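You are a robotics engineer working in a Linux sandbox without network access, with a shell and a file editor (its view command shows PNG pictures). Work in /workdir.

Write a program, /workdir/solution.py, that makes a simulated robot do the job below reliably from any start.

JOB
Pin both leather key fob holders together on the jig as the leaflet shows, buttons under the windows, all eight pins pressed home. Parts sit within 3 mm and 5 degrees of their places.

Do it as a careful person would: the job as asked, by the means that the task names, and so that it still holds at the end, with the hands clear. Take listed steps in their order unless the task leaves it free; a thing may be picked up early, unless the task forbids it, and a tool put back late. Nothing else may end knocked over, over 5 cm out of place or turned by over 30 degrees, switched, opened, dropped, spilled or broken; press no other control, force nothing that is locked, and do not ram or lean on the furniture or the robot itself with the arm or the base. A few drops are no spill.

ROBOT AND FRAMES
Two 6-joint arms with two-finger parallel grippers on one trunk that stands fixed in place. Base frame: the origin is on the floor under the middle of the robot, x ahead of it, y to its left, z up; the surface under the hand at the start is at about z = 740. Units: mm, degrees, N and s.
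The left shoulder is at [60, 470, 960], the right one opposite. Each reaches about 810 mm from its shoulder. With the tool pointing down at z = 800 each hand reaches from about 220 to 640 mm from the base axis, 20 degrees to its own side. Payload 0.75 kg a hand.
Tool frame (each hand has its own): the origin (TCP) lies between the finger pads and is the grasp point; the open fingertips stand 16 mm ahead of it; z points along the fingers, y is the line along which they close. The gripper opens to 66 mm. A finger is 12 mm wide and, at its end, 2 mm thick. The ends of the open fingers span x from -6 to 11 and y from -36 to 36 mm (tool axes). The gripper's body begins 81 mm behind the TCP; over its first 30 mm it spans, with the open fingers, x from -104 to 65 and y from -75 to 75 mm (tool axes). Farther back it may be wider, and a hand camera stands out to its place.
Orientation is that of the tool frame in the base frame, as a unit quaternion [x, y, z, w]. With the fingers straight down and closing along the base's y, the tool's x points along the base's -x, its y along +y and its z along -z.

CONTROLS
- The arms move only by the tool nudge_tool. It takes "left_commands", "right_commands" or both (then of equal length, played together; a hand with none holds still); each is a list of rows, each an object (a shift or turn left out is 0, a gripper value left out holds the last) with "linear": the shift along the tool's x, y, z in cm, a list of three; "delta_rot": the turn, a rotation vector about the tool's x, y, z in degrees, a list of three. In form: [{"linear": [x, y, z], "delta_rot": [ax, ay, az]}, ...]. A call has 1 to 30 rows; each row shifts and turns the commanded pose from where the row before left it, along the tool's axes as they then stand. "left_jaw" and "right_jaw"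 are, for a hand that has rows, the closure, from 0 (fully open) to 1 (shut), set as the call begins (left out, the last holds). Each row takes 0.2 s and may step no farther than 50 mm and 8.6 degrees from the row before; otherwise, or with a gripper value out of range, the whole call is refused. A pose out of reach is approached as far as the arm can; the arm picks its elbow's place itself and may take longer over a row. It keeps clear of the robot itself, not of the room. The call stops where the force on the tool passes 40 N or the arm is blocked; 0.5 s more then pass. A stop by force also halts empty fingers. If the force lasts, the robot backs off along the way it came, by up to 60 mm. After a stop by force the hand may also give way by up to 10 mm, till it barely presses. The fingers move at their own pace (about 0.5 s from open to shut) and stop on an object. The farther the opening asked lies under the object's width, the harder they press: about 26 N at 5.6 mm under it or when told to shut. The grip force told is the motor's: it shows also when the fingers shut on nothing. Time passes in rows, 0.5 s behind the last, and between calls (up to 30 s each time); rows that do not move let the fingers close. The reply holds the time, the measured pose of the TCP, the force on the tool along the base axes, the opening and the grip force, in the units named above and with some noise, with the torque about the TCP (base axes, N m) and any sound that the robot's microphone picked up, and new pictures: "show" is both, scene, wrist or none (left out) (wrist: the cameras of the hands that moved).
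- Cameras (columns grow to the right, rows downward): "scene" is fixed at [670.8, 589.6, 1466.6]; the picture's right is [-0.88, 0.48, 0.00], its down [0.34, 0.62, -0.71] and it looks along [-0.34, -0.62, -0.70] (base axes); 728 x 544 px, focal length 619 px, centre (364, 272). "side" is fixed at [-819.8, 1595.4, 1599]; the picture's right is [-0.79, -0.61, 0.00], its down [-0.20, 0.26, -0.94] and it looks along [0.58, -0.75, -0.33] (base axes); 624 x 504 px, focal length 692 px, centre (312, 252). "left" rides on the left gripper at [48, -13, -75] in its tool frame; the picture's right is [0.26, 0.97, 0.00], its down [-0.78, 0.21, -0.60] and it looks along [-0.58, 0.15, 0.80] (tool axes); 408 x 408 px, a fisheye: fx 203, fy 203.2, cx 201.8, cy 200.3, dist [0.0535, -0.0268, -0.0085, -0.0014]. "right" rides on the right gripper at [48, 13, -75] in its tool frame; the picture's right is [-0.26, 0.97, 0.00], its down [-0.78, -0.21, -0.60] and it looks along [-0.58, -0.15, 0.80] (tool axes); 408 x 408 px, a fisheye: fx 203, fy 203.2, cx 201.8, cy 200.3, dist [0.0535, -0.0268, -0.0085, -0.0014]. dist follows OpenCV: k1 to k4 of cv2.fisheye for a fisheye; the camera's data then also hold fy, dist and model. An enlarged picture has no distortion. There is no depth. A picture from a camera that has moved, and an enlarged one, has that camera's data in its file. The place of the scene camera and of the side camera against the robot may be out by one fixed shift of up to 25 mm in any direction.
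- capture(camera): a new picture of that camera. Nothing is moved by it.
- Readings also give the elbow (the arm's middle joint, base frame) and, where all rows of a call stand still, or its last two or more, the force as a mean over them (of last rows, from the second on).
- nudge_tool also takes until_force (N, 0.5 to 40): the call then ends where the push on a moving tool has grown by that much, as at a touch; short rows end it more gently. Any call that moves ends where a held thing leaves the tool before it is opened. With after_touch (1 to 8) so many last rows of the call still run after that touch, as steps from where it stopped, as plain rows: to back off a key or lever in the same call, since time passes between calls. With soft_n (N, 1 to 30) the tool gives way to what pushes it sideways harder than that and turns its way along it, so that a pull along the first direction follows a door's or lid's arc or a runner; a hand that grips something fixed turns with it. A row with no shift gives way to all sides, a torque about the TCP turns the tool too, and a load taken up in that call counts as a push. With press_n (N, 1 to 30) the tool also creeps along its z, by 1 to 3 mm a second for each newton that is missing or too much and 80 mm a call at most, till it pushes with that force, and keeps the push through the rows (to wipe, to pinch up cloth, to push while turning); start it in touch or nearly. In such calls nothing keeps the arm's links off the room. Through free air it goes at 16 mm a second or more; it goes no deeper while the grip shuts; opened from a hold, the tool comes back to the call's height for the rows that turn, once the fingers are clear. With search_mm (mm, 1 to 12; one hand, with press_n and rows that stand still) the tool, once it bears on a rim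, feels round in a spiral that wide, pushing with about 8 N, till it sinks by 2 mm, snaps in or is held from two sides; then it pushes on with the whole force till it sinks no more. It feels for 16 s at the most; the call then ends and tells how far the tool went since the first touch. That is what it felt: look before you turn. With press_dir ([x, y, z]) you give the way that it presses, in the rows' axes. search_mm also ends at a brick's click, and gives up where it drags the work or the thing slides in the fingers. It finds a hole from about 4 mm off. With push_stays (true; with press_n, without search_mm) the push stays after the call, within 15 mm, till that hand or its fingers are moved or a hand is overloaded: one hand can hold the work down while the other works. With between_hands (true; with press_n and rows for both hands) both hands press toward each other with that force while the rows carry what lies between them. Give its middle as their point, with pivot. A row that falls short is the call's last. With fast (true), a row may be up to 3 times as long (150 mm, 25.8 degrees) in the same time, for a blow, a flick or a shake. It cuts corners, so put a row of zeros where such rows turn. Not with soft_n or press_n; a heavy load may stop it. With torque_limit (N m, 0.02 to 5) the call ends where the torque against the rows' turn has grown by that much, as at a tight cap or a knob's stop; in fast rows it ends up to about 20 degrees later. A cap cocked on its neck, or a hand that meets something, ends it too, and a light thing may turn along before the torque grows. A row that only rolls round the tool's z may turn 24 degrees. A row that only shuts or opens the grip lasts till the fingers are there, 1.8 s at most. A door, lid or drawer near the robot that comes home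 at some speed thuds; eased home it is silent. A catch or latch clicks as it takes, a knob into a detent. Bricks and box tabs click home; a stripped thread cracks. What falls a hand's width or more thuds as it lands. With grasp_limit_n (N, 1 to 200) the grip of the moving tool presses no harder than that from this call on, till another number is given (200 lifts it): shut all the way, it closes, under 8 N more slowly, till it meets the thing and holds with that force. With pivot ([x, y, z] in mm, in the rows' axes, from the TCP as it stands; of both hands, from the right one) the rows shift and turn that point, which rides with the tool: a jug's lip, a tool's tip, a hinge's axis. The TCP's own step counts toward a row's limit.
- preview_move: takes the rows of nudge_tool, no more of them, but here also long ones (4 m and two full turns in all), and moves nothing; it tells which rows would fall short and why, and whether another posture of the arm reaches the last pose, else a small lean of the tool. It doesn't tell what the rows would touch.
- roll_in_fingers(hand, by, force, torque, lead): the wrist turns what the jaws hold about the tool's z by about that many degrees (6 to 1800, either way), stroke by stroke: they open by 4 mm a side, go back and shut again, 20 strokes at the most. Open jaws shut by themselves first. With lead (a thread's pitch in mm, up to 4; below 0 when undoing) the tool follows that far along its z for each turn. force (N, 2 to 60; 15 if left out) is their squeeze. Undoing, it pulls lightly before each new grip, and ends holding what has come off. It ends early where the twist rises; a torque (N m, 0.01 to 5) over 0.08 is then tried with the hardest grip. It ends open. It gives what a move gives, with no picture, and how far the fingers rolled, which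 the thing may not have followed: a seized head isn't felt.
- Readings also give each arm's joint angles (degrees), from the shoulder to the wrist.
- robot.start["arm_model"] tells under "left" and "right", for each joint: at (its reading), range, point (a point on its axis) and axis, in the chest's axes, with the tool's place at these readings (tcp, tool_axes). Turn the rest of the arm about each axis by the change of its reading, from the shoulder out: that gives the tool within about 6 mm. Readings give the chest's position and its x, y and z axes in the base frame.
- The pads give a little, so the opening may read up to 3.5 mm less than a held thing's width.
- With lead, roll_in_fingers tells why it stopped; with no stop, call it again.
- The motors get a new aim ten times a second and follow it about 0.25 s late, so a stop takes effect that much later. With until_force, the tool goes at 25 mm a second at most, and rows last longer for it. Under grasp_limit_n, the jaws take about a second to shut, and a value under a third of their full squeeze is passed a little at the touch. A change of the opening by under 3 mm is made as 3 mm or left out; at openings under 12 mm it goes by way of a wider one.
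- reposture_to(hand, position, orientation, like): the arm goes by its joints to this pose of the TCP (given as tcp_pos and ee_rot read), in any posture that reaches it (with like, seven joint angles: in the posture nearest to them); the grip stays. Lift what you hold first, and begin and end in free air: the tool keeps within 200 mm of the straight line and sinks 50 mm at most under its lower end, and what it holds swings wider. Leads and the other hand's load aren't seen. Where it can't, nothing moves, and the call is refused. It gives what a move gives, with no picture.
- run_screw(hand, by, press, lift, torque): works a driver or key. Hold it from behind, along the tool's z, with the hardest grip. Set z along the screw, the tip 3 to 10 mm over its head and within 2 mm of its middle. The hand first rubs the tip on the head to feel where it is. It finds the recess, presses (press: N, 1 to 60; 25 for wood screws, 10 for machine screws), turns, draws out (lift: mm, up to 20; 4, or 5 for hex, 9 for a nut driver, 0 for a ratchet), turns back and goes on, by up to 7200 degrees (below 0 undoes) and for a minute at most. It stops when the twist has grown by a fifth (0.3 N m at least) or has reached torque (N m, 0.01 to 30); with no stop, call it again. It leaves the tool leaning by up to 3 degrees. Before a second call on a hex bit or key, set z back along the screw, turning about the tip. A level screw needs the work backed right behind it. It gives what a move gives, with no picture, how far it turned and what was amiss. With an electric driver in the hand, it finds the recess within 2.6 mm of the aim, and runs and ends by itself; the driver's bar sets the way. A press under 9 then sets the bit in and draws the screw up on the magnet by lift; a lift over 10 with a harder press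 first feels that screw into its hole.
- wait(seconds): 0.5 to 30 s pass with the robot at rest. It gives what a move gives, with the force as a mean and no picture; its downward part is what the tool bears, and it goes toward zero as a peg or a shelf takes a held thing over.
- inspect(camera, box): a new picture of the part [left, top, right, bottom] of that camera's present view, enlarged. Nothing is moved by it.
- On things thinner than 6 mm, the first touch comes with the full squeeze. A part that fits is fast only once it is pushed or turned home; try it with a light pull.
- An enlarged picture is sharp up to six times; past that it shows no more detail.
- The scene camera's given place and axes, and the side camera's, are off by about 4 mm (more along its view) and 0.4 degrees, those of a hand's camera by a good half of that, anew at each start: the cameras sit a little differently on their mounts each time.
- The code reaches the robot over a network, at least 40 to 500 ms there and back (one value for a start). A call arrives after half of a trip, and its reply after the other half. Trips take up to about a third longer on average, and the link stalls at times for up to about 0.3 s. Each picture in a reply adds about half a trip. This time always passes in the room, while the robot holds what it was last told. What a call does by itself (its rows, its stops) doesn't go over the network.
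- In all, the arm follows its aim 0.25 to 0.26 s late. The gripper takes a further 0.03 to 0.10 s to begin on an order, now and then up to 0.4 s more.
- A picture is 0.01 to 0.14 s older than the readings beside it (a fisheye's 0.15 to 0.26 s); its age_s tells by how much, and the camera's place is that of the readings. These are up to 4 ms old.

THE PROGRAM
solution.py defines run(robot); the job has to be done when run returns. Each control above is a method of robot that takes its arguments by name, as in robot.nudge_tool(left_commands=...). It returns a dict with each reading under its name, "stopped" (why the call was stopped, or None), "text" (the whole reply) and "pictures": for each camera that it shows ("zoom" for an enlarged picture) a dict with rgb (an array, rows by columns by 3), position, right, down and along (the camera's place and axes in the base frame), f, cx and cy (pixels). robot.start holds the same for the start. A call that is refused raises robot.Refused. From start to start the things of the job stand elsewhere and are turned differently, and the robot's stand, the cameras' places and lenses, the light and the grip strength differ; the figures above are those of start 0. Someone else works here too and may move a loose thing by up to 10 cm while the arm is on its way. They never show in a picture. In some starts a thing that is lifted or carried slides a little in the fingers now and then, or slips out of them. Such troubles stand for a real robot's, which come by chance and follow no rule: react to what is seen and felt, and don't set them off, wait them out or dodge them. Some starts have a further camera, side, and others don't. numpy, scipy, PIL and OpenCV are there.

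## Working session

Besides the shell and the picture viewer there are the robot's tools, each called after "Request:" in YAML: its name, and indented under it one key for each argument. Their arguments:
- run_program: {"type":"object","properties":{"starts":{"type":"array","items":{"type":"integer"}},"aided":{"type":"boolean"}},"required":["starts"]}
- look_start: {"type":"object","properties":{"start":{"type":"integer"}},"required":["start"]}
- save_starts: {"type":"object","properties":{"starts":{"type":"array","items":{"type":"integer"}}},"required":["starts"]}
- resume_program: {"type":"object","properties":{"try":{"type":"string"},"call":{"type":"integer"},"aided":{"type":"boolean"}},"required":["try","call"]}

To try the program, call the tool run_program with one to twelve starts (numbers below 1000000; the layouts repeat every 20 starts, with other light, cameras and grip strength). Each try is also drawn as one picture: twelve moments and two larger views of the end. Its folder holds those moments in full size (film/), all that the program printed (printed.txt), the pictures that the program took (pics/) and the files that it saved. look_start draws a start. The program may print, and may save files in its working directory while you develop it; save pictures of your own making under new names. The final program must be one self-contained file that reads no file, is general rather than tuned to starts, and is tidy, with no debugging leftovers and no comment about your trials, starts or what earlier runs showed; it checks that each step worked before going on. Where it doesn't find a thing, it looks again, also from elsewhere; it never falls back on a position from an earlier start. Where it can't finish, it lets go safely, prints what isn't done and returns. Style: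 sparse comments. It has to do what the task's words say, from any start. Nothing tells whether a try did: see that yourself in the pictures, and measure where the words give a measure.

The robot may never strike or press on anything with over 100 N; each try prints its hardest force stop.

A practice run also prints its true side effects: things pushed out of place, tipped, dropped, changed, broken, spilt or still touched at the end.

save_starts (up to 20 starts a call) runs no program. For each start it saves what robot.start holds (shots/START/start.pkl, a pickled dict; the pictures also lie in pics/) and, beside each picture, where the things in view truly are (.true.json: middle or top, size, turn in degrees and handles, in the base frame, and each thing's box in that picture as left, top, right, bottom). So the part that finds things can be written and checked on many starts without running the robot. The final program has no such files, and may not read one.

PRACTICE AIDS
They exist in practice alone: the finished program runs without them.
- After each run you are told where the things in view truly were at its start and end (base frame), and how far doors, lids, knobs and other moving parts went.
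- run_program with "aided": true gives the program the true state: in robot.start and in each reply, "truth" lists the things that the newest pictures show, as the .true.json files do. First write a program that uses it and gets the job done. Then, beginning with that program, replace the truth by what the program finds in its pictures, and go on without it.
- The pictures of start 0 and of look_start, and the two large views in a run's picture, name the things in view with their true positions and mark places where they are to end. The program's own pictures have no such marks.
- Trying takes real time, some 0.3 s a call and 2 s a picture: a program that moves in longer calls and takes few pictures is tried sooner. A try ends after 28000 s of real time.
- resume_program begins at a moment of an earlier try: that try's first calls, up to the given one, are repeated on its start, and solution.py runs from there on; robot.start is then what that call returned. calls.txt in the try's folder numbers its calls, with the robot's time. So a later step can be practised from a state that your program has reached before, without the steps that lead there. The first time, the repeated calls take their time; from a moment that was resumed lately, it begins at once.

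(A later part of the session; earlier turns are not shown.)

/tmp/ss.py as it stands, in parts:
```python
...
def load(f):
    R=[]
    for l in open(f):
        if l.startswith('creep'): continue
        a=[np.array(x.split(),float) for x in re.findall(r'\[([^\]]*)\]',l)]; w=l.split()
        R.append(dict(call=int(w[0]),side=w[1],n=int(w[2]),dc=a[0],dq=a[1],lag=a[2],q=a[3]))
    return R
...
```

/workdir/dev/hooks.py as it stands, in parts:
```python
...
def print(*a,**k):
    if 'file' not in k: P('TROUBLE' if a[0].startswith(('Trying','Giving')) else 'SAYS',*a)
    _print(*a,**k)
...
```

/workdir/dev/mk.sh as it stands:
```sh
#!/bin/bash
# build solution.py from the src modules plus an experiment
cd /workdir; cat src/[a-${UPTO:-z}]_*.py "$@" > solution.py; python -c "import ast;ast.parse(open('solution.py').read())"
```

```bash
cd /workdir; cat src/f_plan.py
```

```text
# ---------------------------------------------------------------- choosing grasps and ways

# For each way to pinch a part: the fingers' turn on it, the width, the opening, their lowest corner's height, a cost.
PINCHES = {"plain shell": [(0, 58, 66, -0.7, 0)], "welt": [(0, 58, 66, 0.6, 0)], "window shell": [(0, 41.5, 50, 3.9, 0)],
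           "remote": [(0, 35, 49, -1.5, 0), (90, 58, 66, -1.5, 3)]}
STOP_COST, DEAD_END_COST = 12, 40


def grid(*ranges):
    return [a.ravel().astype(float) for a in np.meshgrid(*ranges, indexing="ij")]


class Grasps:
    """Poses of the tool in a thing's own axes, each with the width pinched, the opening and a cost."""

    def __init__(self, tools, width, opening, cost):
        self.tools = tools
        self.width, self.opening, self.cost = (a + np.zeros(tools.shape[:-2]) for a in (width, opening, cost))

    def __getitem__(self, i):
        return Grasps(self.tools[i], self.width[i], self.opening[i], self.cost[i])


def part_grasps(kind):
    reach = {"remote": 6, "window shell": 12}.get(kind, 24)
    alongs, sways = ((-1, 0, 1), (-30, -15, 0, 15, 30)) if kind == "remote" else ((-1, -0.5, 0, 0.5, 1), [0])
    way, tilt, roll, along, sway, wide = grid(range(len(PINCHES[kind])), range(-55, 56, 5), (0, 180), alongs, sways, (1, 0))
    yaw, width, opening, low, cost = np.array(PINCHES[kind])[way.astype(int)].T
    across = hinge(2, yaw) @ hinge(0, sway)
    R = across @ hinge(1, 180 - tilt) @ hinge(2, roll)
    a = np.radians(tilt)
    tip = np.column_stack([along * reach - 4 * (kind == "welt") + 2 * np.sin(a), 0 * a, low + 5 * np.abs(np.sin(a))])
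    view = np.abs(tilt + np.where(roll > 0, -25, 25))
    cost = cost + view / 25 + np.abs(along) * 1.5 + 2 * (1 - wide)
    return Grasps(pose(np.einsum("nij,nj->ni", across, tip) - R @ PAD, R), width,
                  np.where(wide, opening, width + 5), cost)


def pin_grasps(bends, rolls, level=0.0, width=2 * PIN_RADIUS, depths=(3.2, 2), cost=0):
    """The fingers take the pin at a level along it, and point along the needle or off it by bend."""
    bend, roll, depth, wide = grid(bends, rolls, depths, (1, 0))
    R = hinge(1, 180 - bend) @ hinge(2, roll)
    cost = cost + np.abs(bend - 58) / 15 + 2 * (depths[0] - depth) + 2 * (1 - wide)
    tip = level * UP - np.einsum("nij,nj->ni", R, PAD - np.outer(depth, UP))
    return Grasps(pose(tip, R), width, width + np.where(wide, 10.8, 4.8), cost)


@functools.lru_cache(None)
def grasps_for(kind, last_leg):
    if kind != "pin":
        return part_grasps(kind)
    if last_leg:
        return pin_grasps((35, 45, 52, 60), [180])
    sets = [pin_grasps((35, 45, 52, 60, 68, 76, 90, 105, 120, 135, 150, 165), (0, 180)),
            pin_grasps((45, 60, 75, 90, 105), (0, 180), PIN_COLLAR + 0.5, 7.7, (2.5, 1.5), 4)]
    return Grasps(*(np.concatenate([vars(s)[name] for s in sets]) for name in ("tools", "width", "opening", "cost")))


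def touches(rolls):
    """The shut fingertips from all sides, with their lowest point on the origin."""
    heading, tilt, roll = grid(range(0, 360, 15), range(0, 51, 10), rolls)
    R = tool_axes(heading, tilt, roll)
    lowest = PAD - np.sign(R[:, 2].round(3)) * [5, 1.5, 0]
    return Grasps(pose(-np.einsum("nij,nj->ni", R, lowest), R), 0, 0, np.abs(tilt - 12) / 15 + np.abs(roll - 180) / 90)


def variants(body, place):
    """All the poses that come to the same for this thing."""
    if body.kind != "pin":
        return place[None]
    return spun_like(place, pose(R=LYING)) @ pose(R=hinge(2, np.arange(0.0, 360, 10)))


def strain(arm, T):
    """A cost for tool poses that rises near the arm's limits, and near poses at which something went wrong."""
    cost, down = np.full(T.shape[:-2], np.inf), T[..., 2, 2] < -0.15
    room = np.minimum(*(arm.chain.room(arm.calibration.joints_for(shifted(T[down], h * UP))) for h in (0, 40)))
    cost[down] = np.where(room > 5, (np.maximum(24 - room, 0) / 8) ** 2, np.inf)
    for snag in arm.snags:
        near = np.linalg.norm(T[..., :3, 3] - snag[:3, 3], axis=-1) < 30
        cost += 2.5 * near * (np.sum(T[..., :3, :3] * snag[:3, :3], axis=(-1, -2)) > 2.7)
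    return cost + 12 * np.abs(T[..., 2, 1])


def cheapest(arm, terrain, T, opening, cost=0.0, slack=0.2):
    """For each row of tool poses, the cost and the number of the best that is in reach and clear."""
    cost, opening, rows = cost + strain(arm, T), np.broadcast_to(opening, T.shape[:2]), np.arange(len(T))
    checked = np.isinf(cost)
    while True:
        best = cost.argmin(1)
        i = np.flatnonzero(~checked[rows, best])
        if not len(i):
            return cost[rows, best], best
        j = best[i]
        clear, wider = (terrain.clearance(arm, T[i, j], opening[i, j], k) for k in (0, 2))
        cost[i, j] += np.where(clear > -slack, (wider < clear - 2) + 3 * np.maximum(-clear, 0), np.inf)
        checked[i, j] = True


def free_places(bench, terrain, body):
    """Poses in which the thing can lie on the board, well clear of all else."""
    x, y, yaw = grid((-135, -105, -75, -45, 0, 45, 80), range(-320, 321, 40), range(0, 360, 30))
    R = LYING if body.kind == "pin" else np.eye(3)
    rind = rind_of(body.shape)
    places = bench.board.pose @ pose(np.column_stack([x, y, 0 * x + BOARD_Z - (rind @ R[2]).min()]), hinge(2, yaw) @ R)
    points = rind[::len(rind) // 60] @ np.swapaxes(places[:, :3, :3], 1, 2) + places[:, None, :3, 3]
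    return places[(terrain.under(points, 6).max(1) < BOARD_Z + 1) & (terrain.under(points).min(1) > BOARD_Z - 1)]


class Leg:
    """One carry of a thing: from source to place, which is its goal or else a stop on the way."""

    def __init__(self, cost, arm, body, grasp, source, place, last):
        self.cost, self.arm, self.body, self.grasp = cost, arm, body, grasp
        self.source, self.place, self.last = source, place, last


class Planner:
    """Finds the next leg that brings one of some like things to a goal."""

    def __init__(self, bench, bodies, goal):
        self.bench, self.bodies, like = bench, bodies, bodies[0]
        self.goals, self.last_grasps = variants(like, goal), grasps_for(like.kind, True)
        self.here = bench.terrain()
        self.there = bench.terrain(like if len(bodies) == 1 else None, [Body(like.kind, like.shape, goal)])
        self.around = {body: bench.terrain(body) if body.kind == "pin" else self.here for body in bodies}

    def reach(self, arm, terrain, places, grasps, extra=0.0, slack=0.2):
        return cheapest(arm, terrain, places @ grasps.tools[:, None], grasps.opening[:, None], extra, slack)

    def finishes(self):
        return {arm: self.reach(arm, self.there, self.goals, self.last_grasps) for arm in self.bench.arms}

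    def stops(self):
        """Free places on the board, each with the cost of going on from there."""
        later = self.bench.terrain(None, self.bench.stacks())
        places = free_places(self.bench, later, self.bodies[0])
        onward = np.full(len(places), DEAD_END_COST, float)
        for arm, (finish, _) in self.finishes.items():
            cost = finish + self.last_grasps.cost
            good = np.argsort(cost)[:8]
            grasps = self.last_grasps[good]
            onward = np.minimum(onward, cheapest(arm, later, places[:, None] @ grasps.tools, grasps.opening, cost[good])[0])
        return places, onward + STOP_COST + np.linalg.norm(places[:, :2, 3] - self.bench.jig.at[:2], axis=1) / 200

    def leg(self, arm, body, grasps, last, slack):
        sources, start = variants(body, body.pose), 0.0
        if arm.held is not body:
            start, source = self.reach(arm, self.around[body], sources, grasps, 0.0, slack)
        cost = grasps.cost + start
        good = np.argsort(cost)[:min(np.isfinite(cost).sum(), 10000 if last else 60)]
        if not len(good):
            return None
        places, extra = (self.goals, 0.0) if last else self.stops
        end, place = self.reach(arm, self.there if last else self.here, places, grasps[good], extra, slack)
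        k = np.argmin(cost[good] + end)
        source = None if arm.held is body else sources[source[good[k]]]
        return Leg(cost[good[k]] + end[k], arm, body, grasps[good[k]], source, places[place[k]], last)

    def best(self, choices, slacks, may_finish):
        for slack in slacks:
            legs = []
            for last in (True, False)[not may_finish:]:
                if last or not any(leg.cost < STOP_COST + 3 for leg in legs):
                    legs += filter(None, (self.leg(arm, body, grasps, last, slack) for arm, body, grasps in choices(last)))
            if any(np.isfinite(leg.cost) for leg in legs):
                return min(legs, key=lambda leg: leg.cost)
        return None

    def fetch(self, may_finish):
        return self.best(lambda last: [(arm, body, grasps_for(body.kind, last))
                                       for arm in self.bench.arms for body in self.bodies], (0.2, 0.8), may_finish)

    def go_on(self, arm, opening, may_finish):
        """The leg for what the hand holds, as it holds it."""
        grasps = Grasps(inv(arm.hold)[None], arm.gap, opening, 0)
        return self.best(lambda last: [(arm, arm.held, grasps)], (1.5, 4, 10), may_finish)


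def boxed_in(bench, pin):
    """Whether a pin lies so near the jig that the stacks would be in the way of picking it up."""
    x, y, _ = apply(inv(bench.jig.pose), pin.at)
    if abs(x + 10) > 125 or abs(y) > 160:
        return False
    later, grasps = bench.terrain(pin, bench.stacks()), grasps_for("pin", True)
    tools = variants(pin, pin.pose) @ grasps.tools[:, None]
    cost = min(cheapest(arm, later, tools, grasps.opening[:, None])[0].min() for arm in bench.arms)
    return cost > 10 or later.under(apply(pin.pose, rind_of(pin.shape)), 3).max() > NEST_Z - 1


def way_out(bench, arm):
    """The shortest level shift that brings the held thing out from under the welts and their rings."""
    body, T = arm.held, arm.pose
    roofs = [b for b in bench.loose if b.kind == "welt" and b is not body]
    roof, floor = Terrain(roofs), Terrain([b for b in bench.bodies() if b not in roofs])
    rind = apply(T @ arm.hold, rind_of(body.shape))
    ways = hinge(2, np.arange(0.0, 360, 30))[:, :, 0]
    for shift in [np.zeros(3)] + [length * way for length in (8, 16, 24, 32, 44) for way in ways]:
        if (roof.under(rind + shift, 3) < rind[:, 2] + 4).all():
            if not shift.any() or floor.clearance(arm, shifted(T, shift + 4 * UP)[None], arm.gap, 0, apply(inv(T), rind))[0] > 0:
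                return shift
    return np.zeros(3)


def best_touch(bench, terrain, points, rolls, along=None):
    """The cost, the arm and the pose about the origin for shut fingertips that can touch all these points.

    Where along is given, the long side of their ends should lie that way.
    """
    tips, found = touches(rolls), []
    for arm in bench.arms:
        cost = tips.cost + sum(cheapest(arm, terrain, shifted(tips.tools, p)[:, None], 0)[0] for p in points)
        if along is not None:
            cost += 12 * (1 - (tips.tools[:, :3, 0] @ along) ** 2)
        found.append((cost.min(), arm, tips.tools[cost.argmin()]))
    return min(found, key=lambda f: f[0])


def can_roll(body):
    return body.kind == "pin" and abs(body.pose[2, 2]) < 0.7


def plan_drag(bench, body, in_vain):
    """How a fingertip on a hemmed-in thing can roll or draw it into the open: cost, arm, tool, start and shift."""
    terrain, rind = bench.terrain(body), apply(body.pose, rind_of(body.shape))
    knob = apply(body.pose, [-10 * (body.kind == "remote"), 0, 0])
    if can_roll(body):
        top, ways, length = knob + PIN_RADIUS * UP, np.outer([1, -1], unit(np.cross(body.pose[:3, 2], UP))), 8
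    else:
        top = rind[np.argmax(rind[:, 2] - 0.15 * np.linalg.norm(rind[:, :2] - knob[:2], axis=1))]
        ways, length = hinge(2, np.arange(0.0, 360, 30))[:, :, 0], 28
    options, floor = [], rind[:, 2].min()
    for way in ways:
        blocked = max((terrain.under(rind + k * length * way) - rind[:, 2]).max() for k in (0.3, 0.5, 0.8))
        near = [np.minimum(terrain.under(knob + k * way, level) - floor, 25) for k in (14, 25) for level in (4, 5, 6, 7)]
        tried = sum(math.dist(at, body.at) < 5 and way @ unit(shift) > 0.8 for at, shift in in_vain)
        options.append((4 * np.clip(blocked - 1, 0, 8) + np.abs(near).mean() + 8 * tried + way[0] / 2, way))
    found = []
    for worth, way in sorted(options, key=lambda o: o[0])[:3]:
        ends = (-4, 12) if can_roll(body) else (0, length)
        cost, arm, tool = best_touch(bench, terrain, [top + k * way for k in ends], (0, 90, 180, 270),
                                     way if can_roll(body) else None)
        found.append((cost + worth, arm, tool, top, length * way))
    return min(found, key=lambda f: f[0])


def travel(bench, arm, q, **options):
    """Goes to these joint angles, lifting the arm at its shoulder wherever the way is not clear."""
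    load = apply(arm.hold, rind_of(arm.held.shape)) if arm.held else ()
    steps = np.array([arm.q] + arm.line(arm.q, q, 20))
    ends = arm.calibration.true_pose(steps)
    reach = np.linalg.norm(ends[:, :2, 3] - arm.chain.shoulder[:2], axis=1)
    clear = bench.terrain().clearance(arm, ends, 66 if not arm.held else arm.gap, 3, load)
    lift = np.degrees(np.maximum(20 - clear, 0) / reach)
    lift = np.maximum.reduce([lift, np.r_[lift[1:], 0], np.r_[0, lift[:-1]]])
    steps[:, 1] -= lift
    path = list(steps[int(lift[0] == 0):]) + [q] * bool(lift[-1])
    if arm.follow(path, **options):
        raise Trouble(f"the {arm.side} arm was stopped on its way")
```

```bash
cd /workdir; cat src/g_job.py
```

```text
# ---------------------------------------------------------------- the job

# For each part: how high over its place it is lined up, and how far aside it may be let go and may lie.
FITS = {"plain shell": (7, 1.4, 1.6), "remote": (8, 1.1, 3.5), "welt": (11, 0.8, 1.3), "window shell": (9, 1.1, 2.0)}
HOVER = 14
TIP = np.array([0, 0, PIN_TIP])
CORNERS = [(x, y, 0) for x, y in HOLES]
SNAP = 4.5  # the last of a pin's way, which takes a firm push
FEED = PIN_COLLAR - PIN_TIP - SNAP
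LOOKOUTS = [(-100, 190), (-100, 0), (110, 0), (110, 190), (110, 360), (-100, 380), (0, 100), (-190, 300), (0, 480)]


class Job:
    def __init__(self, robot):
        self.robot, self.bench = robot, Bench(robot)
        self.active, self.leg, self.setbacks = None, None, 0
        self.laid, self.pinned, self.pressed = set(), {}, set()
        self.tries = {(side, x, y): 0 for x, y in HOLES for side in (1, -1)}
        self.lost_at, self.doubted, self.in_vain = None, None, []

    # ---- looking about

    def park(self, arm):
        q = arm.chain.inverse(pose([340, arm.sign * 470, 1010], tool_axes(0, 10, -90 * arm.sign)))
        travel(self.bench, arm, q)

    def use(self, arm):
        """One arm works at a time; the other waits at its side."""
        if self.active not in (None, arm):
            self.park(self.active)
        self.active = arm

    def hover(self, arm, x, y, height=1000):
        """Puts the camera over a place on the board, looking down, as nearly as the arm reaches."""
        self.use(arm)
        eye = apply(self.bench.board.pose, [x, y, height])
        out = eye[:2] - arm.chain.shoulder[:2]
        for short in range(0, 400, 20):
            R = tool_axes(math.degrees(math.atan2(out[1], out[0])) + 35 * arm.sign, 35, 180)
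            q = arm.calibration.joints_for(pose(eye - np.r_[short * unit(out), 0] - R @ arm.camera[:3, 3], R))
            if arm.chain.room(q) > 8:
                break
        travel(self.bench, arm, q, opening=66)

    def survey(self):
        bench = self.bench
        for arm in bench.arms:
            arm.follow([arm.chain.inverse(pose([340, arm.sign * 470, 1040], tool_axes(0, 10, -90 * arm.sign)))], opening=66)
        pictures = [self.robot.start["pictures"][camera] for camera in ("scene", "left", "right")]
        bench.find_kit([View(p) for p in pictures + [self.robot.capture(camera="scene")["pictures"]["scene"]]])
        for arm in bench.arms:
            self.get_bearings(arm)
            for x, y in ((0, 290), (0, 80), (-170, 80), (-170, 290)):
                self.hover(arm, x, arm.sign * y)
                bench.seek_missing(arm, bench.look(arm, insist=False)[0])
        bench.platform.pose = pose(np.mean([arm.calibration.x[18:21] for arm in bench.arms], axis=0))
        self.search()

    def get_bearings(self, arm):
        """Learns where the hand truly is, and how its camera sits."""
        for x, y in ((0, 290), (-40, 200), (20, 120)):
            try:
                self.hover(arm, x, arm.sign * y)
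                self.bench.look(arm)
                return self.bench.measure_fingers(arm)
            except Trouble as trouble:
                print(f"Trying again: {trouble}.")
        raise Trouble(f"the {arm.side} hand can't get its bearings")

    def search(self):
        """Looks for what is missing, round where it was last seen and then all over the bench."""
        bench = self.bench
        places = [(x, k * y, k) for k in (self.active.sign, -self.active.sign) for x, y in LOOKOUTS]
        if self.lost_at is not None:
            x, y, _ = apply(inv(bench.board.pose), self.lost_at)
            places = [(x + dx, y + dy, self.active.sign) for dx, dy in ((-20, 0), (-70, -70), (-70, 70), (60, 0))] + places
        for x, y, sign in places:
            if not bench.missing and len(bench.pins) == 8:
                break
            arm = bench.arms[sign < 0]
            self.hover(arm, x, y, 960)
            bench.seek_missing(arm, bench.look(arm, insist=False)[0])
        self.lost_at = None

    def forget(self, body):
        self.bench.loose.remove(body)
        self.laid.discard(body)
        self.lost_at = body.at

    def lose(self, body, why):
        self.forget(body)
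        raise Trouble(f"the {body} {why}")

    # ---- steering

    def approach(self, arm, T, height, **options):
        arm.aim = T
        travel(self.bench, arm, arm.calibration.joints_for(shifted(T, height * UP)), **options)

    def line_up(self, arm, T, points, gate, tolerance):
        """Brings points of the tool to gate mm over their places at T, always coming from above."""
        centre = np.mean(points, axis=0)
        for n in range(4):
            aside, above = arm.miss(T, points)
            if aside < tolerance + 0.12 * n and abs(above - gate) < 1.6:
                return
            turned = np.linalg.norm(gap_between(arm.pose, T)[3:] * [0.4, 0.4, 1])
            if above < gate + 1 + aside or turned > tolerance + 0.4:
                way = [shifted(arm.pose, 6 * UP)] if above < gate + 2 else []
                way += [shifted(T, (gate + height) * UP) for height in (21, 12)]
                if arm.follow([arm.calibration.joints_for(M) for M in way], free=above > gate - 2):
                    raise Trouble(f"the {arm.side} hand met something")
            arm.sink(centre, apply(T, centre) + gate * UP)

    def steer(self, arm, see, gate, tolerance):
        """Lines the hand up till new pictures agree. see() gives its goal, and the points of it that matter."""
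        for n in range(5):
            T, points = see()
            aside, above = arm.miss(T, points)
            if aside < tolerance + 0.3 + 0.15 * n and abs(above - gate) < 2.5:
                return T, points
            self.line_up(arm, T, points, gate, tolerance)
        raise Trouble(f"the {arm.side} hand could not be lined up")

    def rise(self, arm, height=25, aside=np.zeros(3)):
        start = arm.pose
        way = [4 * UP, 4 * UP + aside] if aside.any() else []
        way += [aside + h * UP for h in np.linspace(0, height, 4)[1:]]
        arm.follow([arm.calibration.joints_for(shifted(start, shift)) for shift in way], free=False)

    def push(self, arm, point, goal, limit):
        """Pushes the point down to goal. Returns how high over it the point got.

        While it is held up, it leans toward the goal and pushes harder, to the force that limit(height) allows.
        """
        force, lean, above = 0.0, np.zeros(3), (apply(arm.pose, point) - goal)[2]
        for _ in range(30):
            if above < 0.6 or force > limit(above):
                break
            arm.trim(point, goal + lean + max(above - 2.5, -0.8) * UP, 0.9, 0.7, force)
            miss = apply(arm.pose, point) - goal
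            before, above = above, miss[2]
            if before - above < 0.9 and above >= 0.6:
                force += max(limit(above) / 6.5, 0.9)
                lean = np.clip(lean - miss * [0.7, 0.7, 0], -3, 3)
            else:
                lean *= 0.3
        for force in np.arange(force - 14, 2, -14).tolist() + [0] * (force > 2):
            arm.trim(point, goal + above * UP, 0.9, 0, force)
        return above

    # ---- picking up and putting down

    def pick(self, leg):
        bench, arm, body, tool, opening = self.bench, leg.arm, leg.body, leg.grasp.tools, leg.grasp.opening
        self.use(arm)
        body.pose, terrain = leg.source, bench.terrain(body)
        gate = np.clip(1 - bench.terrain().clearance(arm, (body.pose @ tool)[None], opening, 4)[0], 5, 22)
        self.approach(arm, body.pose @ tool, gate + HOVER, opening=opening)

        def see():
            if not bench.spy(arm, body):
                self.lose(body, "is no longer where it was")
            if np.isinf(cheapest(arm, terrain, (body.pose @ tool)[None, None], opening, slack=3)[0][0]):
                arm.aim = None
                raise Trouble(f"the {body} needs another grasp")
            return body.pose @ tool, [PAD + [0, k * opening / 3, 0] for k in (1, -1)]

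        tolerance = min(0.25 * (opening - leg.grasp.width), 1.5)
        T, _ = self.steer(arm, see, gate, tolerance)
        arm.sink(PAD, apply(T, PAD) + 0.3 * UP, 0)
        arm.home_in(PAD, apply(T, PAD), min(tolerance, 1.2), 0.7, 0)
        arm.set_jaws(0)
        if abs(arm.gap + 1.5 - leg.grasp.width) > 3:
            arm.set_jaws(opening)
            raise Trouble(f"the fingers missed the {body}")
        arm.held, arm.hold, self.leg, self.setbacks = body, inv(arm.pose) @ body.pose, leg, 0
        arm.hold[1, 3] = inv(tool)[1, 3]
        self.rise(arm, aside=way_out(bench, arm))

    def watch(self, leg, height, points, marks, aim=None):
        """Carries the held thing to a height over its place; returns a function that sees where the hand must go."""
        bench, arm, body = self.bench, leg.arm, leg.body
        self.approach(arm, leg.place @ inv(arm.hold), height + HOVER)
        terrain, sightings = bench.terrain(), []

        def see():
            views = bench.look(arm, lambda: np.vstack([corners_of(arm.riders()[-1], 4), marks]), insist=leg.last)
            sightings.append(bench.measure_hold(arm, views))
            if arm.gap < 3:
                raise Trouble(f"the {body} has slipped out of the fingers")
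            if leg.last and not any(sightings[-2:]):
                raise Trouble(f"the {body} can't be made out in the fingers")
            if aim:
                aim(views)
            elif leg.last:
                bench.sharpen(arm, views, [b for b in bench.bodies() if b.kind != "pin"])
            T = leg.place @ inv(arm.hold)
            if np.isinf(cheapest(arm, terrain, T[None, None], self.leg.grasp.opening, slack=12 - 9 * leg.last)[0][0]):
                raise Trouble(f"the {body} has slid in the fingers")
            return T, apply(arm.hold, points)
        return see

    def release(self, arm):
        arm.riders()
        arm.set_jaws(self.leg.grasp.opening)
        arm.held = None
        self.rise(arm)

    def set_down(self, leg):
        """Puts the held thing on a free place."""
        arm, body = leg.arm, leg.body
        T, (centre,) = self.watch(leg, 0, [(0, 0, 0)], corners_of(Body(body.kind, body.shape, leg.place), 4))()
        self.line_up(arm, T, [centre], 5, 3)
        arm.sink(centre, apply(T, centre) + 0.6 * UP, 0)
        self.release(arm)
        body.pose = shifted(body.pose, (leg.place[2, 3] - body.at[2]) * UP)

    def drag(self, bodies):
        """Rolls or draws one of these things into the open with the shut fingertips on its top."""
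        bench = self.bench
        plans = [(plan_drag(bench, body, self.in_vain), body) for body in bodies]
        (cost, arm, tool, top, shift), body = min(plans, key=lambda p: p[0][0])
        if np.isinf(cost):
            self.lose(body, "is out of reach")
        self.use(arm)
        self.approach(arm, shifted(tool, top), 20, opening=40)
        start = body.at
        if not bench.spy(arm, body):
            self.lose(body, "is no longer where it was")
        top, start, point, lead = top + body.at - start, body.at, inv(tool)[:3, 3], np.zeros(3)
        if can_roll(body) and tool[2, 2] < -0.92:
            point, lead = PAD, np.array([4 * tool[:3, 0] @ unit(shift), 0, 0])
        arm.set_jaws(0)
        self.line_up(arm, shifted(tool, top - apply(tool, point + lead)), [point + lead], 3, 1.2)
        for k in (0, 0, 0.33, 0.67, 1):
            arm.trim(point + (1 - 2 * k) * lead, top + k * shift, 1, 0, 2.5)
        self.rise(arm)
        arm.set_jaws(40)
        if not bench.spy(arm, body, 1.4 * shift):
            self.lose(body, "has got away")
        if math.dist(body.at, start) < 2.5:
            self.in_vain.append((start, shift))
            raise Trouble(f"the {body} did not budge")

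    def bring(self, bodies, may_finish=True):
        """Takes one of these like things a step toward its goal; what is already in hand comes first."""
        bench, arm = self.bench, self.active
        if arm.held:
            may_finish = may_finish and arm.held in bodies and self.leg.last and self.setbacks < 5
            leg = Planner(bench, [arm.held], self.goal_of(arm.held)).go_on(arm, self.leg.grasp.opening, may_finish)
            if leg is None:
                raise Trouble(f"there is no place for the {arm.held}")
        else:
            leg = Planner(bench, bodies, self.goal_of(bodies[0])).fetch(may_finish)
            if leg is None:
                return self.drag(bodies)
            self.pick(leg)
        if not leg.last:
            self.set_down(leg)
        elif leg.body.kind == "pin":
            self.insert(leg, self.next_hole())
        else:
            self.lay(leg)

    # ---- stacking the parts

    def goal_of(self, body):
        if body.kind == "pin":
            return shifted(self.home_of(self.next_hole()), SNAP * UP)
        return self.bench.place_of(body.kind, body.side)

    def lay(self, leg):
        arm, body = leg.arm, leg.body
        gate, tolerance, _ = FITS[body.kind]
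        see = self.watch(leg, gate, CORNERS, corners_of(Body(body.kind, body.shape, leg.place), 4))
        T, points = self.steer(arm, see, gate, 1.0)
        centre = np.mean(points, axis=0)
        for n in range(4):
            self.push(arm, centre, apply(T, centre) + 0.7 * UP, lambda left: 2)
            aside, above = arm.miss(T, points)
            if n == 3 or (aside < tolerance + 0.15 * n and above < 2.2):
                break
            self.line_up(arm, T, points, gate, 1.0)
            if above >= 2.2:
                T, points = self.steer(arm, see, gate, 0.8)
                centre = np.mean(points, axis=0)
        self.release(arm)
        body.pose = shifted(body.pose, (leg.place[2, 3] - body.at[2]) * UP)
        if not self.seated(arm, body):
            raise Trouble(f"the {body} does not sit right")
        self.laid.add(body)

    def seated(self, arm, body):
        """Measures whether a part sits on the jig as it should."""
        bench, before = self.bench, body.pose
        views = bench.look(arm, corners_of(body, 6), body)
        bench.sharpen(arm, views, bench.fixed)
        for shift, angle in ((1.5, 2), (5, 8)):
            if sure(fit_body(views, body, bench.bodies(arm), spread_of(shift, angle), 4), 0.6, 100):
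                break
            body.pose = before
        else:
            self.lose(body, "is not where it was put")
        off = apply(body.pose, CORNERS) - apply(self.goal_of(body), CORNERS)
        level = off[:, 2].mean() < 1.2 and lean_of(body.pose) < 3.5 if body.kind == "remote" else off[:, 2].max() < 2
        return level and np.hypot(off[:, 0], off[:, 1]).max() < FITS[body.kind][2]

    def check_stack(self, side):
        """Goes through a stack from the top, and takes off what does not sit right."""
        bench, arm = self.bench, self.bench.arms[side < 0]
        nest = bench.place_of("plain shell", side)[:3, 3]
        stack = [b for b in bench.parts.values() if b.side == side and b in bench.loose and math.dist(b.at, nest) < 45]
        for body in sorted(stack, key=lambda b: -LAYERS[b.kind])[:1]:
            if body not in self.laid or self.active.held:
                return self.bring([body], False)
            self.hover(arm, -40, side * NEST_Y, 930)
            if not self.seated(arm, body):
                return self.laid.remove(body)
        self.doubted = None

    # ---- pinning

    def next_hole(self):
        return min(self.tries, key=lambda hole: (hole in self.pinned, self.tries[hole] // 6))

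    def home_of(self, hole):
        side, x, y = hole
        return self.bench.place_of("window shell", side) @ pose([x, y, FLANGE - PIN_COLLAR])

    def insert(self, leg, hole):
        """Feeds the held pin into its hole with a light push, and lets go once it is through the leather."""
        bench, arm, pin, home, side = self.bench, leg.arm, leg.body, self.home_of(hole), hole[0]
        shell, n = bench.parts["window shell", side], self.tries[hole]
        unpinned = all(other[0] != side for other in self.pinned)
        self.tries[hole] += 1

        def mouth_of(kind):
            return np.r_[apply(bench.parts[kind, side].pose, [*hole[1:], 0])[:2], home[2, 3] + PIN_COLLAR]

        def aim(views):
            bench.sharpen(arm, views, bench.fixed)
            seen = bench.track(arm, views, shell)
            if unpinned and (not seen or math.dist(mouth_of("window shell")[:2], home[:2, 3]) > 5):
                self.doubted = side if self.setbacks else None
                raise Trouble(f"the {shell} is not where it was laid")
            leg.place = pose([*mouth_of("window shell")[:2], leg.place[2, 3]], leg.place[:3, :3])

        see = self.watch(leg, FEED + 3.5, [TIP], mouth_of("window shell") + box((-16, 16), (-16, 16), [0]), aim)
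        _, (tip,) = self.steer(arm, see, FEED + 3.5, 0.7)
        plain, welt, window = map(mouth_of, ("plain shell", "welt", "window shell"))
        if self.push(arm, tip, window - 1.6 * UP, lambda left: 2) > 1.2:
            raise Trouble("the pin missed its hole")
        middle = 0.3 * plain + 0.7 * welt + np.clip(0.4 * (window - welt), -0.4, 0.4)
        middle += 0.7 * (n > 1) * rot_z(137 * n)[:, 0]
        if math.dist(middle, window) > 1:
            arm.trim(tip, middle - 1.8 * UP, 0.9, 0.7, 0)
        above = self.push(arm, tip, middle - FEED * UP, lambda left: 5.5 if left > 10.5 else 10.5 if left > 4.5 else 7.5)
        if above > 4.5:
            self.doubted = side if unpinned and n % 4 == 3 else None
            raise Trouble(f"the pin was held up {FEED - above:.0f} mm into its hole")
        self.release(arm)
        pin.pose = spun_like(shifted(home, (SNAP + max(above, 0)) * UP), pin.pose)
        views = bench.look(arm, corners_of(pin, 10), pin)
        result = fit_body(views, pin, bench.bodies(arm), spread_of([0.5, 0.5, 3], [2, 2, 0.01]), 4, middle)
        if not sure(result, 0.42, 25) or math.dist(apply(pin.pose, TIP)[:2], home[:2, 3]) > 2.8:
            self.lose(pin, "does not stand in its hole")
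        self.pinned[hole] = pin

    def press(self, hole):
        """Presses a pin home with the shut fingertips."""
        bench, pin, home = self.bench, self.pinned[hole], self.home_of(hole)
        end = apply(home, PIN_TOP * UP)
        top = end + (pin.at - home[:3, 3])[2] * UP
        _, arm, tool = best_touch(bench, bench.terrain(pin), [end], [180])
        self.use(arm)
        point = inv(tool)[:3, 3]
        self.approach(arm, shifted(tool, top), HOVER, opening=0)
        bench.look(arm)
        self.line_up(arm, shifted(tool, top), [point], 2, 1.1)
        arm.sounds.clear()
        above = self.push(arm, point, end - 3 * UP, lambda left: 17 if "snap" in arm.sounds and left < 5 else 36) - 3
        self.rise(arm)
        if above > 1.8:
            pin.pose = shifted(home, above * UP)
            raise Trouble(f"a pin stands {above:.0f} mm proud")
        pin.pose = home
        if above < -2.2 and "snap" not in arm.sounds:
            self.lose(self.pinned.pop(hole), "is not in its hole")
        self.pressed.add(hole)

    # ---- the leaflet's steps

    def attempt(self, step, *what):
        """Takes a step; after one that went wrong, gets clear and notes whether the hand has lost its load."""
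        try:
            if self.lost_at is not None and not self.active.held:
                return self.search()
            step(*what)
        except Trouble as trouble:
            print(f"Trying again: {trouble}.")
            arm, self.setbacks = self.active, self.setbacks + 1
            arm.snags += [] if arm.aim is None else [arm.aim]
            arm.note(self.robot.wait(seconds=0.5))
            if arm.held and arm.gap < 3:
                self.forget(arm.riders()[-1])
                arm.held = None
            self.rise(arm, 20)
        self.active.aim = None

    def advance(self):
        bench = self.bench
        due = [bench.parts[kind, side] for kind in LAYERS for side in (1, -1) if bench.parts[kind, side] not in self.laid]
        if self.doubted:
            return self.check_stack(self.doubted)
        if not due and len(self.pinned) == 8:
            return self.press(min(self.pinned.keys() - self.pressed))
        at_hand = [body for body in due[:1] or bench.pins if body in bench.loose and body not in self.pinned.values()]
        if at_hand or self.active.held:
            self.bring(at_hand)
        else:
            self.search()

    @property
    def progress(self):
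        return len(self.laid) + len(self.pinned) + len(self.pressed)

    def work(self):
        self.survey()
        for _ in range(8):
            pins = [pin for pin in self.bench.pins if boxed_in(self.bench, pin)]
            if not pins and self.lost_at is None:
                break
            self.attempt(self.bring, pins, False)
        best = idle = 0
        while len(self.pressed) < 8 and idle < 20:
            self.attempt(self.advance)
            best, idle = max(best, self.progress), 0 if self.progress > best else idle + 1

    def finish(self):
        """Puts down whatever is still held, presses the pins that stand, and takes the hands away."""
        arm = self.active
        if arm is None:
            return
        for _ in range(3):
            if arm.held:
                self.attempt(self.bring, [], False)
        if arm.held:
            self.release(arm)
        self.lost_at = None
        for hole in sorted(self.pinned.keys() - self.pressed):
            self.attempt(self.press, hole)
        self.park(self.active)

    def report(self):
        undone = [f"the {body} is not on the jig" for body in self.bench.parts.values() if body not in self.laid]
        undone += [f"{8 - len(self.pressed)} of the eight pins are not pressed home"] * (len(self.pressed) < 8)
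        print("Not done: " + "; ".join(undone) + "." if undone else "Both holders are pinned, all eight pins home.")


def run(robot):
    job = Job(robot)
    for stage in (job.work, job.finish):
        try:
            stage()
        except (Trouble, robot.Refused) as trouble:
            print(f"Giving up: {trouble}.")
    job.report()
```

```bash
cd /workdir; cat dev/hooks.py; cat dev/res.sh dev/x.sh
```

```text
# ==== dev hooks
import pickle, time, traceback, functools
np.set_printoptions(precision=2,suppress=True,linewidth=220)
_out=open('dbg.txt','w'); _n=[0]; JOB=[None]; _calls=[0]; _t=[0]; _pic=[None]; _last=[None]
def P(*a): print('[%d]'%_calls[0],*[round(float(x),2) if isinstance(x,(float,np.floating)) else x for x in a],file=_out,flush=True)
def overlay(v,bodies,scene,spacing=3):
    e=Edges(v,bodies,scene,3,spacing); im=v.rgb.astype(np.uint8).copy()
    if len(e):
        ok=((e.peaks>0.25)&(np.abs(e.places)<1.5)).any(1)
        for p,o in zip(e.uv,ok): cv2.circle(im,(int(round((p[0]-.5)*16)),int(round((p[1]-.5)*16))),11,(0,255,255) if o else (255,0,0),-1,cv2.LINE_AA,4)
    return im
def save(tag,v,bodies,scene):
    _n[0]+=1; f='o%03d_%s.jpg'%(_n[0],tag); cv2.imwrite(f,overlay(v,bodies,scene+[b for b in bodies if b not in scene])[...,::-1]); return f
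def rel(b):
    M=inv(JOB[0].bench.board.pose)@b.pose
    if b.kind=='pin': return '%s at %s head %.0f pitch %.1f'%(b,M[:3,3].round(1),np.degrees(np.arctan2(-M[1,2],-M[0,2])),np.degrees(np.arcsin(-np.clip(M[2,2],-1,1))))
    return '%s at %s rot %s'%(b,M[:3,3].round(1),turn_of(M[:3,:3]).round(1))
def describe(T):
    z=T[:3,2]; return 'head %.0f tilt %.0f camz %.1f yz %.1f'%(np.degrees(np.arctan2(z[1],z[0])),np.degrees(np.arccos(-z[2])),T[2,0],T[2,1])
def sh(): return '%.2f/%d'%(_last[0].share,_last[0].count)
def hook(cls,name):
    def deco(f):
        old=getattr(cls,name); setattr(cls,name,lambda *a,**k:f(old,*a,**k)); return f
    return deco
_fit=fit
def fit(*a,**k):
    _last[0]=_fit(*a,**k); return _last[0]
class Spy:
    def __init__(s,r): s.r=r; s.start=r.start; s.Refused=r.Refused; s.truth=r.start.get('truth')
    def __getattr__(s,n):
        def f(**k):
            r=getattr(s.r,n)(**k); _calls[0]+=1; _t[0]=r.get('t',_t[0])
            if r.get('truth'): s.truth=r['truth']
            extra=[l for l in r['text'].split('\n') if not l.startswith(('left','right','chest','t:','stops so far')) and n in ('nudge_tool','wait')]
            if extra or r.get('stopped'): P('  !!',r.get('stopped'),extra)
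            return r
        return f
@hook(Bench,'register')
def _(old,self,arm,views,marks,*a):
    T=arm.pose; r=old(self,arm,views,marks,*a); g=gap_between(T,arm.pose)
    P('    reg' if r else '    REGFAIL',arm.side,g,sh(),save('reg',views[0],marks,self.bodies(arm)) if not r or np.abs(g[:3]).max()>2.5 else ''); return r
@hook(Bench,'picture')
def _(old,self,arm,around=None):
    _pic[0]=old(self,arm,around); return _pic[0]
@hook(Bench,'measure_fingers')
def _(old,self,arm):
    c=arm.camera
    try: old(self,arm)
    finally: P('fingers',gap_between(c,arm.camera),sh(),save('fing',_pic[0],arm.fingers,self.bodies(arm)))
@hook(Bench,'confirm')
def _(old,self,arm,body,place,wide):
    ok=old(self,arm,body,place,wide); sc=self.bodies(arm)
    r=fit_body([_pic[0]],body,sc,spread_of(.001,.001),1) if ok else Fit()
    P(' confirm',ok,rel(body) if ok else '%s %s'%(body,place[:3,3]-self.board.at),'%.2f/%d'%(r.share,r.count),save('conf',_pic[0],[body] if ok else [self.board],sc)); return ok
@hook(Bench,'measure_hold')
def _(old,self,arm,views):
    h=arm.hold; r=old(self,arm,views)
    P('    hold' if r else '    HOLDFAIL',gap_between(h,arm.hold),sh(),'gap',arm.gap,save('hold',views[-1],[arm.held]+self.fixed,self.bodies(arm)) if not r or arm.held.kind!='pin' or not JOB[0].leg.last else ''); return r
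@hook(Bench,'sharpen')
def _(old,self,arm,views,marks):
    T=arm.pose; old(self,arm,views,marks); P('    sharp',gap_between(T,arm.pose),sh())
@hook(Bench,'refit')
def _(old,self,arm,views,body,*a):
    r=old(self,arm,views,body,*a); _fits.append('%.2f/%d'%(r[0].share,r[0].count)); return r
_fits=[]
@hook(Bench,'spy')
def _(old,self,arm,body,*a):
    M=body.pose; del _fits[:]; r=old(self,arm,body,*a)
    P('    spy' if r else '    SPYFAIL',gap_between(M,body.pose),_fits,save('spy',_pic[0],[body]+arm.fingers,self.bodies(arm))); return r
@hook(Bench,'track')
def _(old,self,arm,views,body):
    M=body.pose; r=old(self,arm,views,body)
    P('    track' if r else '    TRACKFAIL',gap_between(M,body.pose),'off',gap_between(self.place_of(body.kind,body.side),body.pose),sh(),save('track',views[-1],[arm.held,body]+self.fixed,self.bodies(arm))); return r
@hook(Arm,'home_in')
def _(old,self,point,goal,*a,**k):
    m=apply(self.pose,point)-goal; n=_calls[0]; r=old(self,point,goal,*a,**k); P('    home_in',m,'->',apply(self.pose,point)-goal,_calls[0]-n,'calls',r); return r
@hook(Arm,'sink')
def _(old,self,point,goal,*a):
    m=apply(self.pose,point)-goal; n=_calls[0]; r=old(self,point,goal,*a); P('    sink',a,m,'->',apply(self.pose,point)-goal,_calls[0]-n,'calls'); return r
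@hook(Arm,'trim')
def _(old,self,point,goal,w,o=0,push=None):
    old(self,point,goal,w,o,push)
    if _pushing[0] is not None: P('      push',push,apply(self.pose,point)-_pushing[0][0],'dF',(force_of(self)-_pushing[0][1]).round())
    elif push: P('      trim',push,apply(self.pose,point)-goal)
def force_of(a): return np.array(a.reply.get(a.side+'_mean force',a.reply[a.side+'_ft_force']),float)
_pushing=[None]
@hook(Job,'push')
def _(old,self,arm,point,goal,*a):
    _pushing[0]=(goal,force_of(arm))
    try: r=old(self,arm,point,goal,*a)
    finally: _pushing[0]=None
    P('  PUSHED',r); return r
@hook(Job,'steer')
def _(old,self,arm,*a):
    T,pts=old(self,arm,*a); P('   steered',np.array(arm.miss(T,pts)),gap_between(T,arm.pose)[3:]); return T,pts
@hook(Arm,'set_jaws')
def _(old,self,o,**k):
    r=old(self,o,**k); P('    jaws',o,self.gap,self.reply[self.side+'_gripper_force']); return r
@hook(Job,'pick')
def _(old,self,L):
    P('PICK',L.arm.side,rel(L.body),describe(L.source@L.grasp.tools),'w',L.grasp.width,'open',L.grasp.opening,'cost',L.cost,'last',L.last); return old(self,L)
@hook(Job,'set_down')
def _(old,self,L):
    P('STOP',L.body,(L.place[:3,3]-self.bench.board.at).round(),describe(L.place@inv(L.arm.hold))); return old(self,L)
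@hook(Job,'lay')
def _(old,self,L):
    P('LAY',L.body,describe(L.place@inv(L.arm.hold))); return old(self,L)
@hook(Job,'insert')
def _(old,self,L,hole):
    P('INSERT',hole,self.tries[hole],describe(L.place@inv(L.arm.hold))); _pic[0]=None
    try: old(self,L,hole)
    finally:
        if not L.arm.held: P('RESULT pin',L.body.at-self.home_of(hole)[:3,3],'lean',lean_of(L.body.pose),sh(),save('pin',_pic[0],[L.body],self.bench.bodies(L.arm)))
@hook(Job,'seated')
def _(old,self,arm,body):
    try: return old(self,arm,body)
    finally: P('RESULT',body,gap_between(self.bench.place_of(body.kind,body.side),body.pose),sh(),save('result',_pic[0],[body,self.bench.jig],self.bench.bodies(arm)))
@hook(Job,'press')
def _(old,self,hole):
    P('PRESS',hole); old(self,hole)
@hook(Job,'drag')
def _(old,self,bodies):
    P('DRAG',[rel(b) for b in bodies])
    try: old(self,bodies)
    finally: P('DRAGGED',[rel(b) for b in bodies],self.active.side,describe(self.active.pose))
@hook(Job,'rise')
def _(old,self,arm,*a,**k):
    if np.any(k.get('aside',0)): P('  WAYOUT',k['aside'])
    old(self,arm,*a,**k)
@hook(Job,'hover')
def _(old,self,arm,*a):
    P('  hover',arm.side,np.round(a)); old(self,arm,*a)
@hook(Job,'attempt')
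def _(old,self,*a):
    snapshot(self); return old(self,*a)
_print=print
def print(*a,**k):
    if 'file' not in k: P('TROUBLE' if a[0].startswith(('Trying','Giving')) else 'SAYS',*a)
    _print(*a,**k)
_run=run
_Job=Job
def run(robot):
    global Job
    t=time.process_time()
    if 'STATE' in globals():
        job=restore(robot,STATE); job.survey=lambda:None
    else: job=JOB[0]=_Job(Spy(robot))
    Job=lambda r:job
    try: _run(job.robot)
    except Exception: P('FAILED',traceback.format_exc())
    for a in job.bench.arms: P('friction',a.friction.x)
    P('END cpu',time.process_time()-t,'t',_t[0])
def snapshot(job):
    b=job.bench; ix=b.loose.index
    st=dict(call=_calls[0],fixed=[x.pose for x in b.fixed],leaflet=b.leaflet.pose,platform=b.platform.pose,
      loose=[(x.kind,x.side,x.pose) for x in b.loose],active=b.arms.index(job.active) if job.active else None,
      pinned={h:ix(p) for h,p in job.pinned.items()},laid=[ix(x) for x in job.laid],
      more={k:getattr(job,k) for k in ('pressed','tries','lost_at','doubted','in_vain','setbacks')},leg=job.leg and (float(job.leg.grasp.opening),job.leg.last),
      arms=[dict(x=a.calibration.x,P=a.calibration.P,camera=a.camera,friction=dict(a.friction.__dict__),command=a.command,chain=dict(a.chain.__dict__),
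                 lens={k:v for k,v in a.lens.__dict__.items() if k!='rgb'},held=ix(a.held) if a.held else None,hold=a.hold,snags=a.snags,posture=a.calibration.posture) for a in b.arms])
    pickle.dump(st,open('ck%04d.pkl'%_calls[0],'wb'))
def restore(robot,st):
    spy=Spy(robot); start=dict(robot.start); _calls[0]=st['call']
    dummy=dict(rgb=np.zeros((408,408,3)),f=200,cx=200,cy=200,right=[1,0,0],down=[0,1,0],along=[0,0,1],position=[0,0,0])
    start['pictures']={'left':dummy,'right':dummy}; spy.start=start
    job=JOB[0]=_Job(spy); b=job.bench
    for x,M in zip(b.fixed,st['fixed']): x.pose=M
    b.leaflet.pose,b.platform.pose,b.loose=st['leaflet'],st['platform'],[]
    for k,s,M in st['loose']:
        x=Body('pin',b.pin_shape,M,s) if k=='pin' else b.parts[k,s]; x.pose=M; b.loose.append(x)
    for a,d in zip(b.arms,st['arms']):
        a.chain.__dict__.update(d['chain']); a.lens.__dict__.update(d['lens']); a.note(start); a.snags=d['snags']; a.calibration.posture=d['posture']
        a.calibration.x,a.calibration.P,a.camera,a.command,a.hold=d['x'],d['P'],d['camera'],d['command'],d['hold']; a.friction.__dict__.update(d['friction'] if 'gearing' in d['friction'] else {})
        a.held=None if d['held'] is None else b.loose[d['held']]
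    job.active=None if st['active'] is None else b.arms[st['active']]
    job.pinned={h:b.loose[i] for h,i in st.get('pinned',{}).items()}; job.laid={b.loose[i] for i in st['laid']}; job.__dict__.update(st['more'])
    if st['leg']: job.leg=Leg(0,job.active,job.active.held,Grasps(pose(),0,st['leg'][0],0),None,None,st['leg'][1])
    return job
#!/bin/bash
# dev/res.sh RUNDIR CALL script : build solution.py that resumes from a checkpoint
cd /workdir; python - "$1" "$2" > /tmp/_state.py <<'X'
import sys,base64,zlib
print("import base64,zlib\nSTATE=pickle.loads(zlib.decompress(base64.b64decode(%r)))"%base64.b64encode(zlib.compress(open('%s/ck%04d.pkl'%(sys.argv[1],int(sys.argv[2])),'rb').read())))
X
shift; shift; dev/mk.sh dev/hooks.py /tmp/_state.py "$@"
#!/bin/bash
# run a dev script on top of the src modules
cd /workdir; f=$(mktemp /tmp/x_XXXX.py); cat src/[a-${UPTO:-z}]_*.py dev/dbg.py dev/scene0.py dev/state.py "$1" > $f; shift; python $f "$@"; rm $f
```

```bash
cd /workdir; python - <<'X'
import pickle
s=pickle.load(open('shots/0/start.pkl','rb'))
print(s.keys())
import json,glob
f=glob.glob('shots/0/pics/*scene*.true.json')[0]
d=json.load(open(f)); print(json.dumps(d)[:2500])
X
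tail -30 runs/036_start6/printed.txt; ls runs/036_start6 | grep -v -e jpg -e pkl
```

```text
dict_keys(['stopped', 'text', 't', 'left_tcp_pos', 'left_ee_rot', 'left_ft_force', 'left_torque', 'left_finger_gap', 'left_gripper_force', 'left_joint angles', 'left_elbow', 'right_tcp_pos', 'right_ee_rot', 'right_ft_force', 'right_torque', 'right_finger_gap', 'right_gripper_force', 'right_joint angles', 'right_elbow', 'chest position', 'chest axes', 'pictures', 'arm_model'])
{"time_s": 0.0, "things": [{"name": "plain shell", "centre": [505.0, 120.0, 763.0], "size": [88.0, 58.0, 9.0], "yaw": 0.0, "tilt": 0, "foot_top_z": [759.0, 767.0], "box": [260, 353, 332, 406]}, {"name": "car remote", "centre": [557.0, -73.0, 761.0], "size": [58.0, 35.0, 19.0], "yaw": 94.0, "tilt": 0, "foot_top_z": [752.0, 771.0], "box": [196, 285, 230, 319]}, {"name": "ring welt", "centre": [489.0, 208.0, 761.0], "size": [121.0, 58.0, 5.0], "yaw": 0.0, "tilt": 0, "foot_top_z": [759.0, 764.0], "box": [286, 401, 378, 463]}, {"name": "window shell", "centre": [505.0, 296.0, 765.0], "size": [88.0, 58.0, 12.0], "yaw": 0.0, "tilt": 0, "foot_top_z": [759.0, 771.0], "box": [315, 456, 398, 526]}, {"name": "plain shell", "centre": [505.0, -190.0, 763.0], "size": [88.0, 58.0, 9.0], "yaw": 0.0, "tilt": 0, "foot_top_z": [759.0, 767.0], "box": [190, 226, 249, 262]}, {"name": "car remote", "centre": [363.0, -210.0, 761.0], "size": [58.0, 35.0, 19.0], "yaw": -68.0, "tilt": 0, "foot_top_z": [752.0, 771.0], "box": [277, 200, 310, 226]}, {"name": "ring welt", "centre": [489.0, -278.0, 761.0], "size": [121.0, 58.0, 5.0], "yaw": 0.0, "tilt": 0, "foot_top_z": [759.0, 764.0], "box": [176, 200, 245, 233]}, {"name": "window shell", "centre": [505.0, -366.0, 765.0], "size": [88.0, 58.0, 12.0], "yaw": 0.0, "tilt": 0, "foot_top_z": [759.0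, 771.0], "box": [162, 175, 215, 204]}, {"name": "stitching pin", "centre": [293.0, -10.0, 746.0], "size": [12.0, 12.0, 41.0], "yaw": 180.0, "tilt": 90, "foot_top_z": [738.0, 753.0], "box": [375, 266, 390, 284]}, {"name": "stitching pin", "centre": [301.0, 251.0, 751.0], "size": [12.0, 12.0, 41.0], "yaw": -159.0, "tilt": 106, "foot_top_z": [738.0, 765.0], "box": [462, 390, 491, 406]}, {"name": "stitching pin", "centre": [580.0, 147.0, 758.0], "size": [12.0, 12.0, 41.0], "yaw": 2.0, "tilt": 90, "foot_top_z": [750.0, 765.0], "box": [245, 408, 262, 435]}, {"name": "stitching pin", "centre": [297.0, 12.0, 746.0], "size": [12.0, 12.0, 41.0], "yaw": -163.0, "tilt": 90, "foot_top_z": [738.0, 753.0], "box": [381, 280, 400, 295]}, {"name": "stitching pin", "centre": [541.0, 2.0, 758.0], "size": [12.0, 12.0, 41.0], "yaw": 38.0, "tilt": 90, "foot_top_z": [750.0, 765.0], "box": [229, 329, 254, 341]}, {"name": "stitching pin", "centre": [369.0, -86.0, 758.0], "size": [12.0, 12.0, 41.0], "yaw": -91.0, "tilt": 90, "foot_top_z": [750.0, 765.0], "box": [310, 251, 333, 262]}, {"name": "stitching pin", "centre": [605.0, -350.0, 746.0], "size": [12.0, 12.0, 41.0], "yaw"
Trying again: the brass pin has shifted.
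Trying again: the left hand was held up.
Trying again: the tan window shell does not sit right.
Trying again: the right hand was held up.
Trying again: the left hand was held up.
Trying again: the brass pin has shifted.
Trying again: the right hand was held up.
Both holders are pinned, all eight pins home.
calls.txt
dbg.txt
film
film.png
pics
printed.txt
solution.py
```

```bash
cd /workdir; cat src/*.py > /tmp/s.py; python dev/lint.py /tmp/s.py; df -h /workdir | tail -1; du -sh runs
```

```text
unused param ys box
unused param zs box
unused local M slide
unused param without terrain
unused param skip look
unused local view confirm
unused local name genexpr
unused param last lambda
unused param last lambda
unused local ways way_out
unused local floor plan_drag
unused local start rise
unused param left lambda
unused local nest check_stack
unused param left lambda
unused globals {'run'}
unused attrs ['__getitem__', '__init__', '__len__', '__str__']
foreign attrs ['Refused', 'T', 'all', 'any', 'append', 'argmax', 'argmin', 'as_matrix', 'as_rotvec', 'astype', 'capture', 'cholesky', 'clear', 'copy', 'default_rng', 'discard', 'equations', 'from_matrix', 'from_quat', 'get', 'index', 'inspect', 'inv', 'items', 'join', 'keys', 'magnitude', 'max', 'mean', 'min', 'norm', 'nudge_tool', 'permutation', 'pop', 'ravel', 'reduce', 'remove', 'reshape', 'round', 'simplices', 'solve', 'standard_normal', 'start', 'sum', 'svd', 'tolist', 'update', 'values', 'wait']
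long [543, 958, 979, 1055, 1242, 1251, 1302, 1325, 1443, 1465, 1500, 1535, 1609, 1637, 1919, 1974]
/dev/vda        252G  3.3G   78G   4% /
1.8G	runs
```

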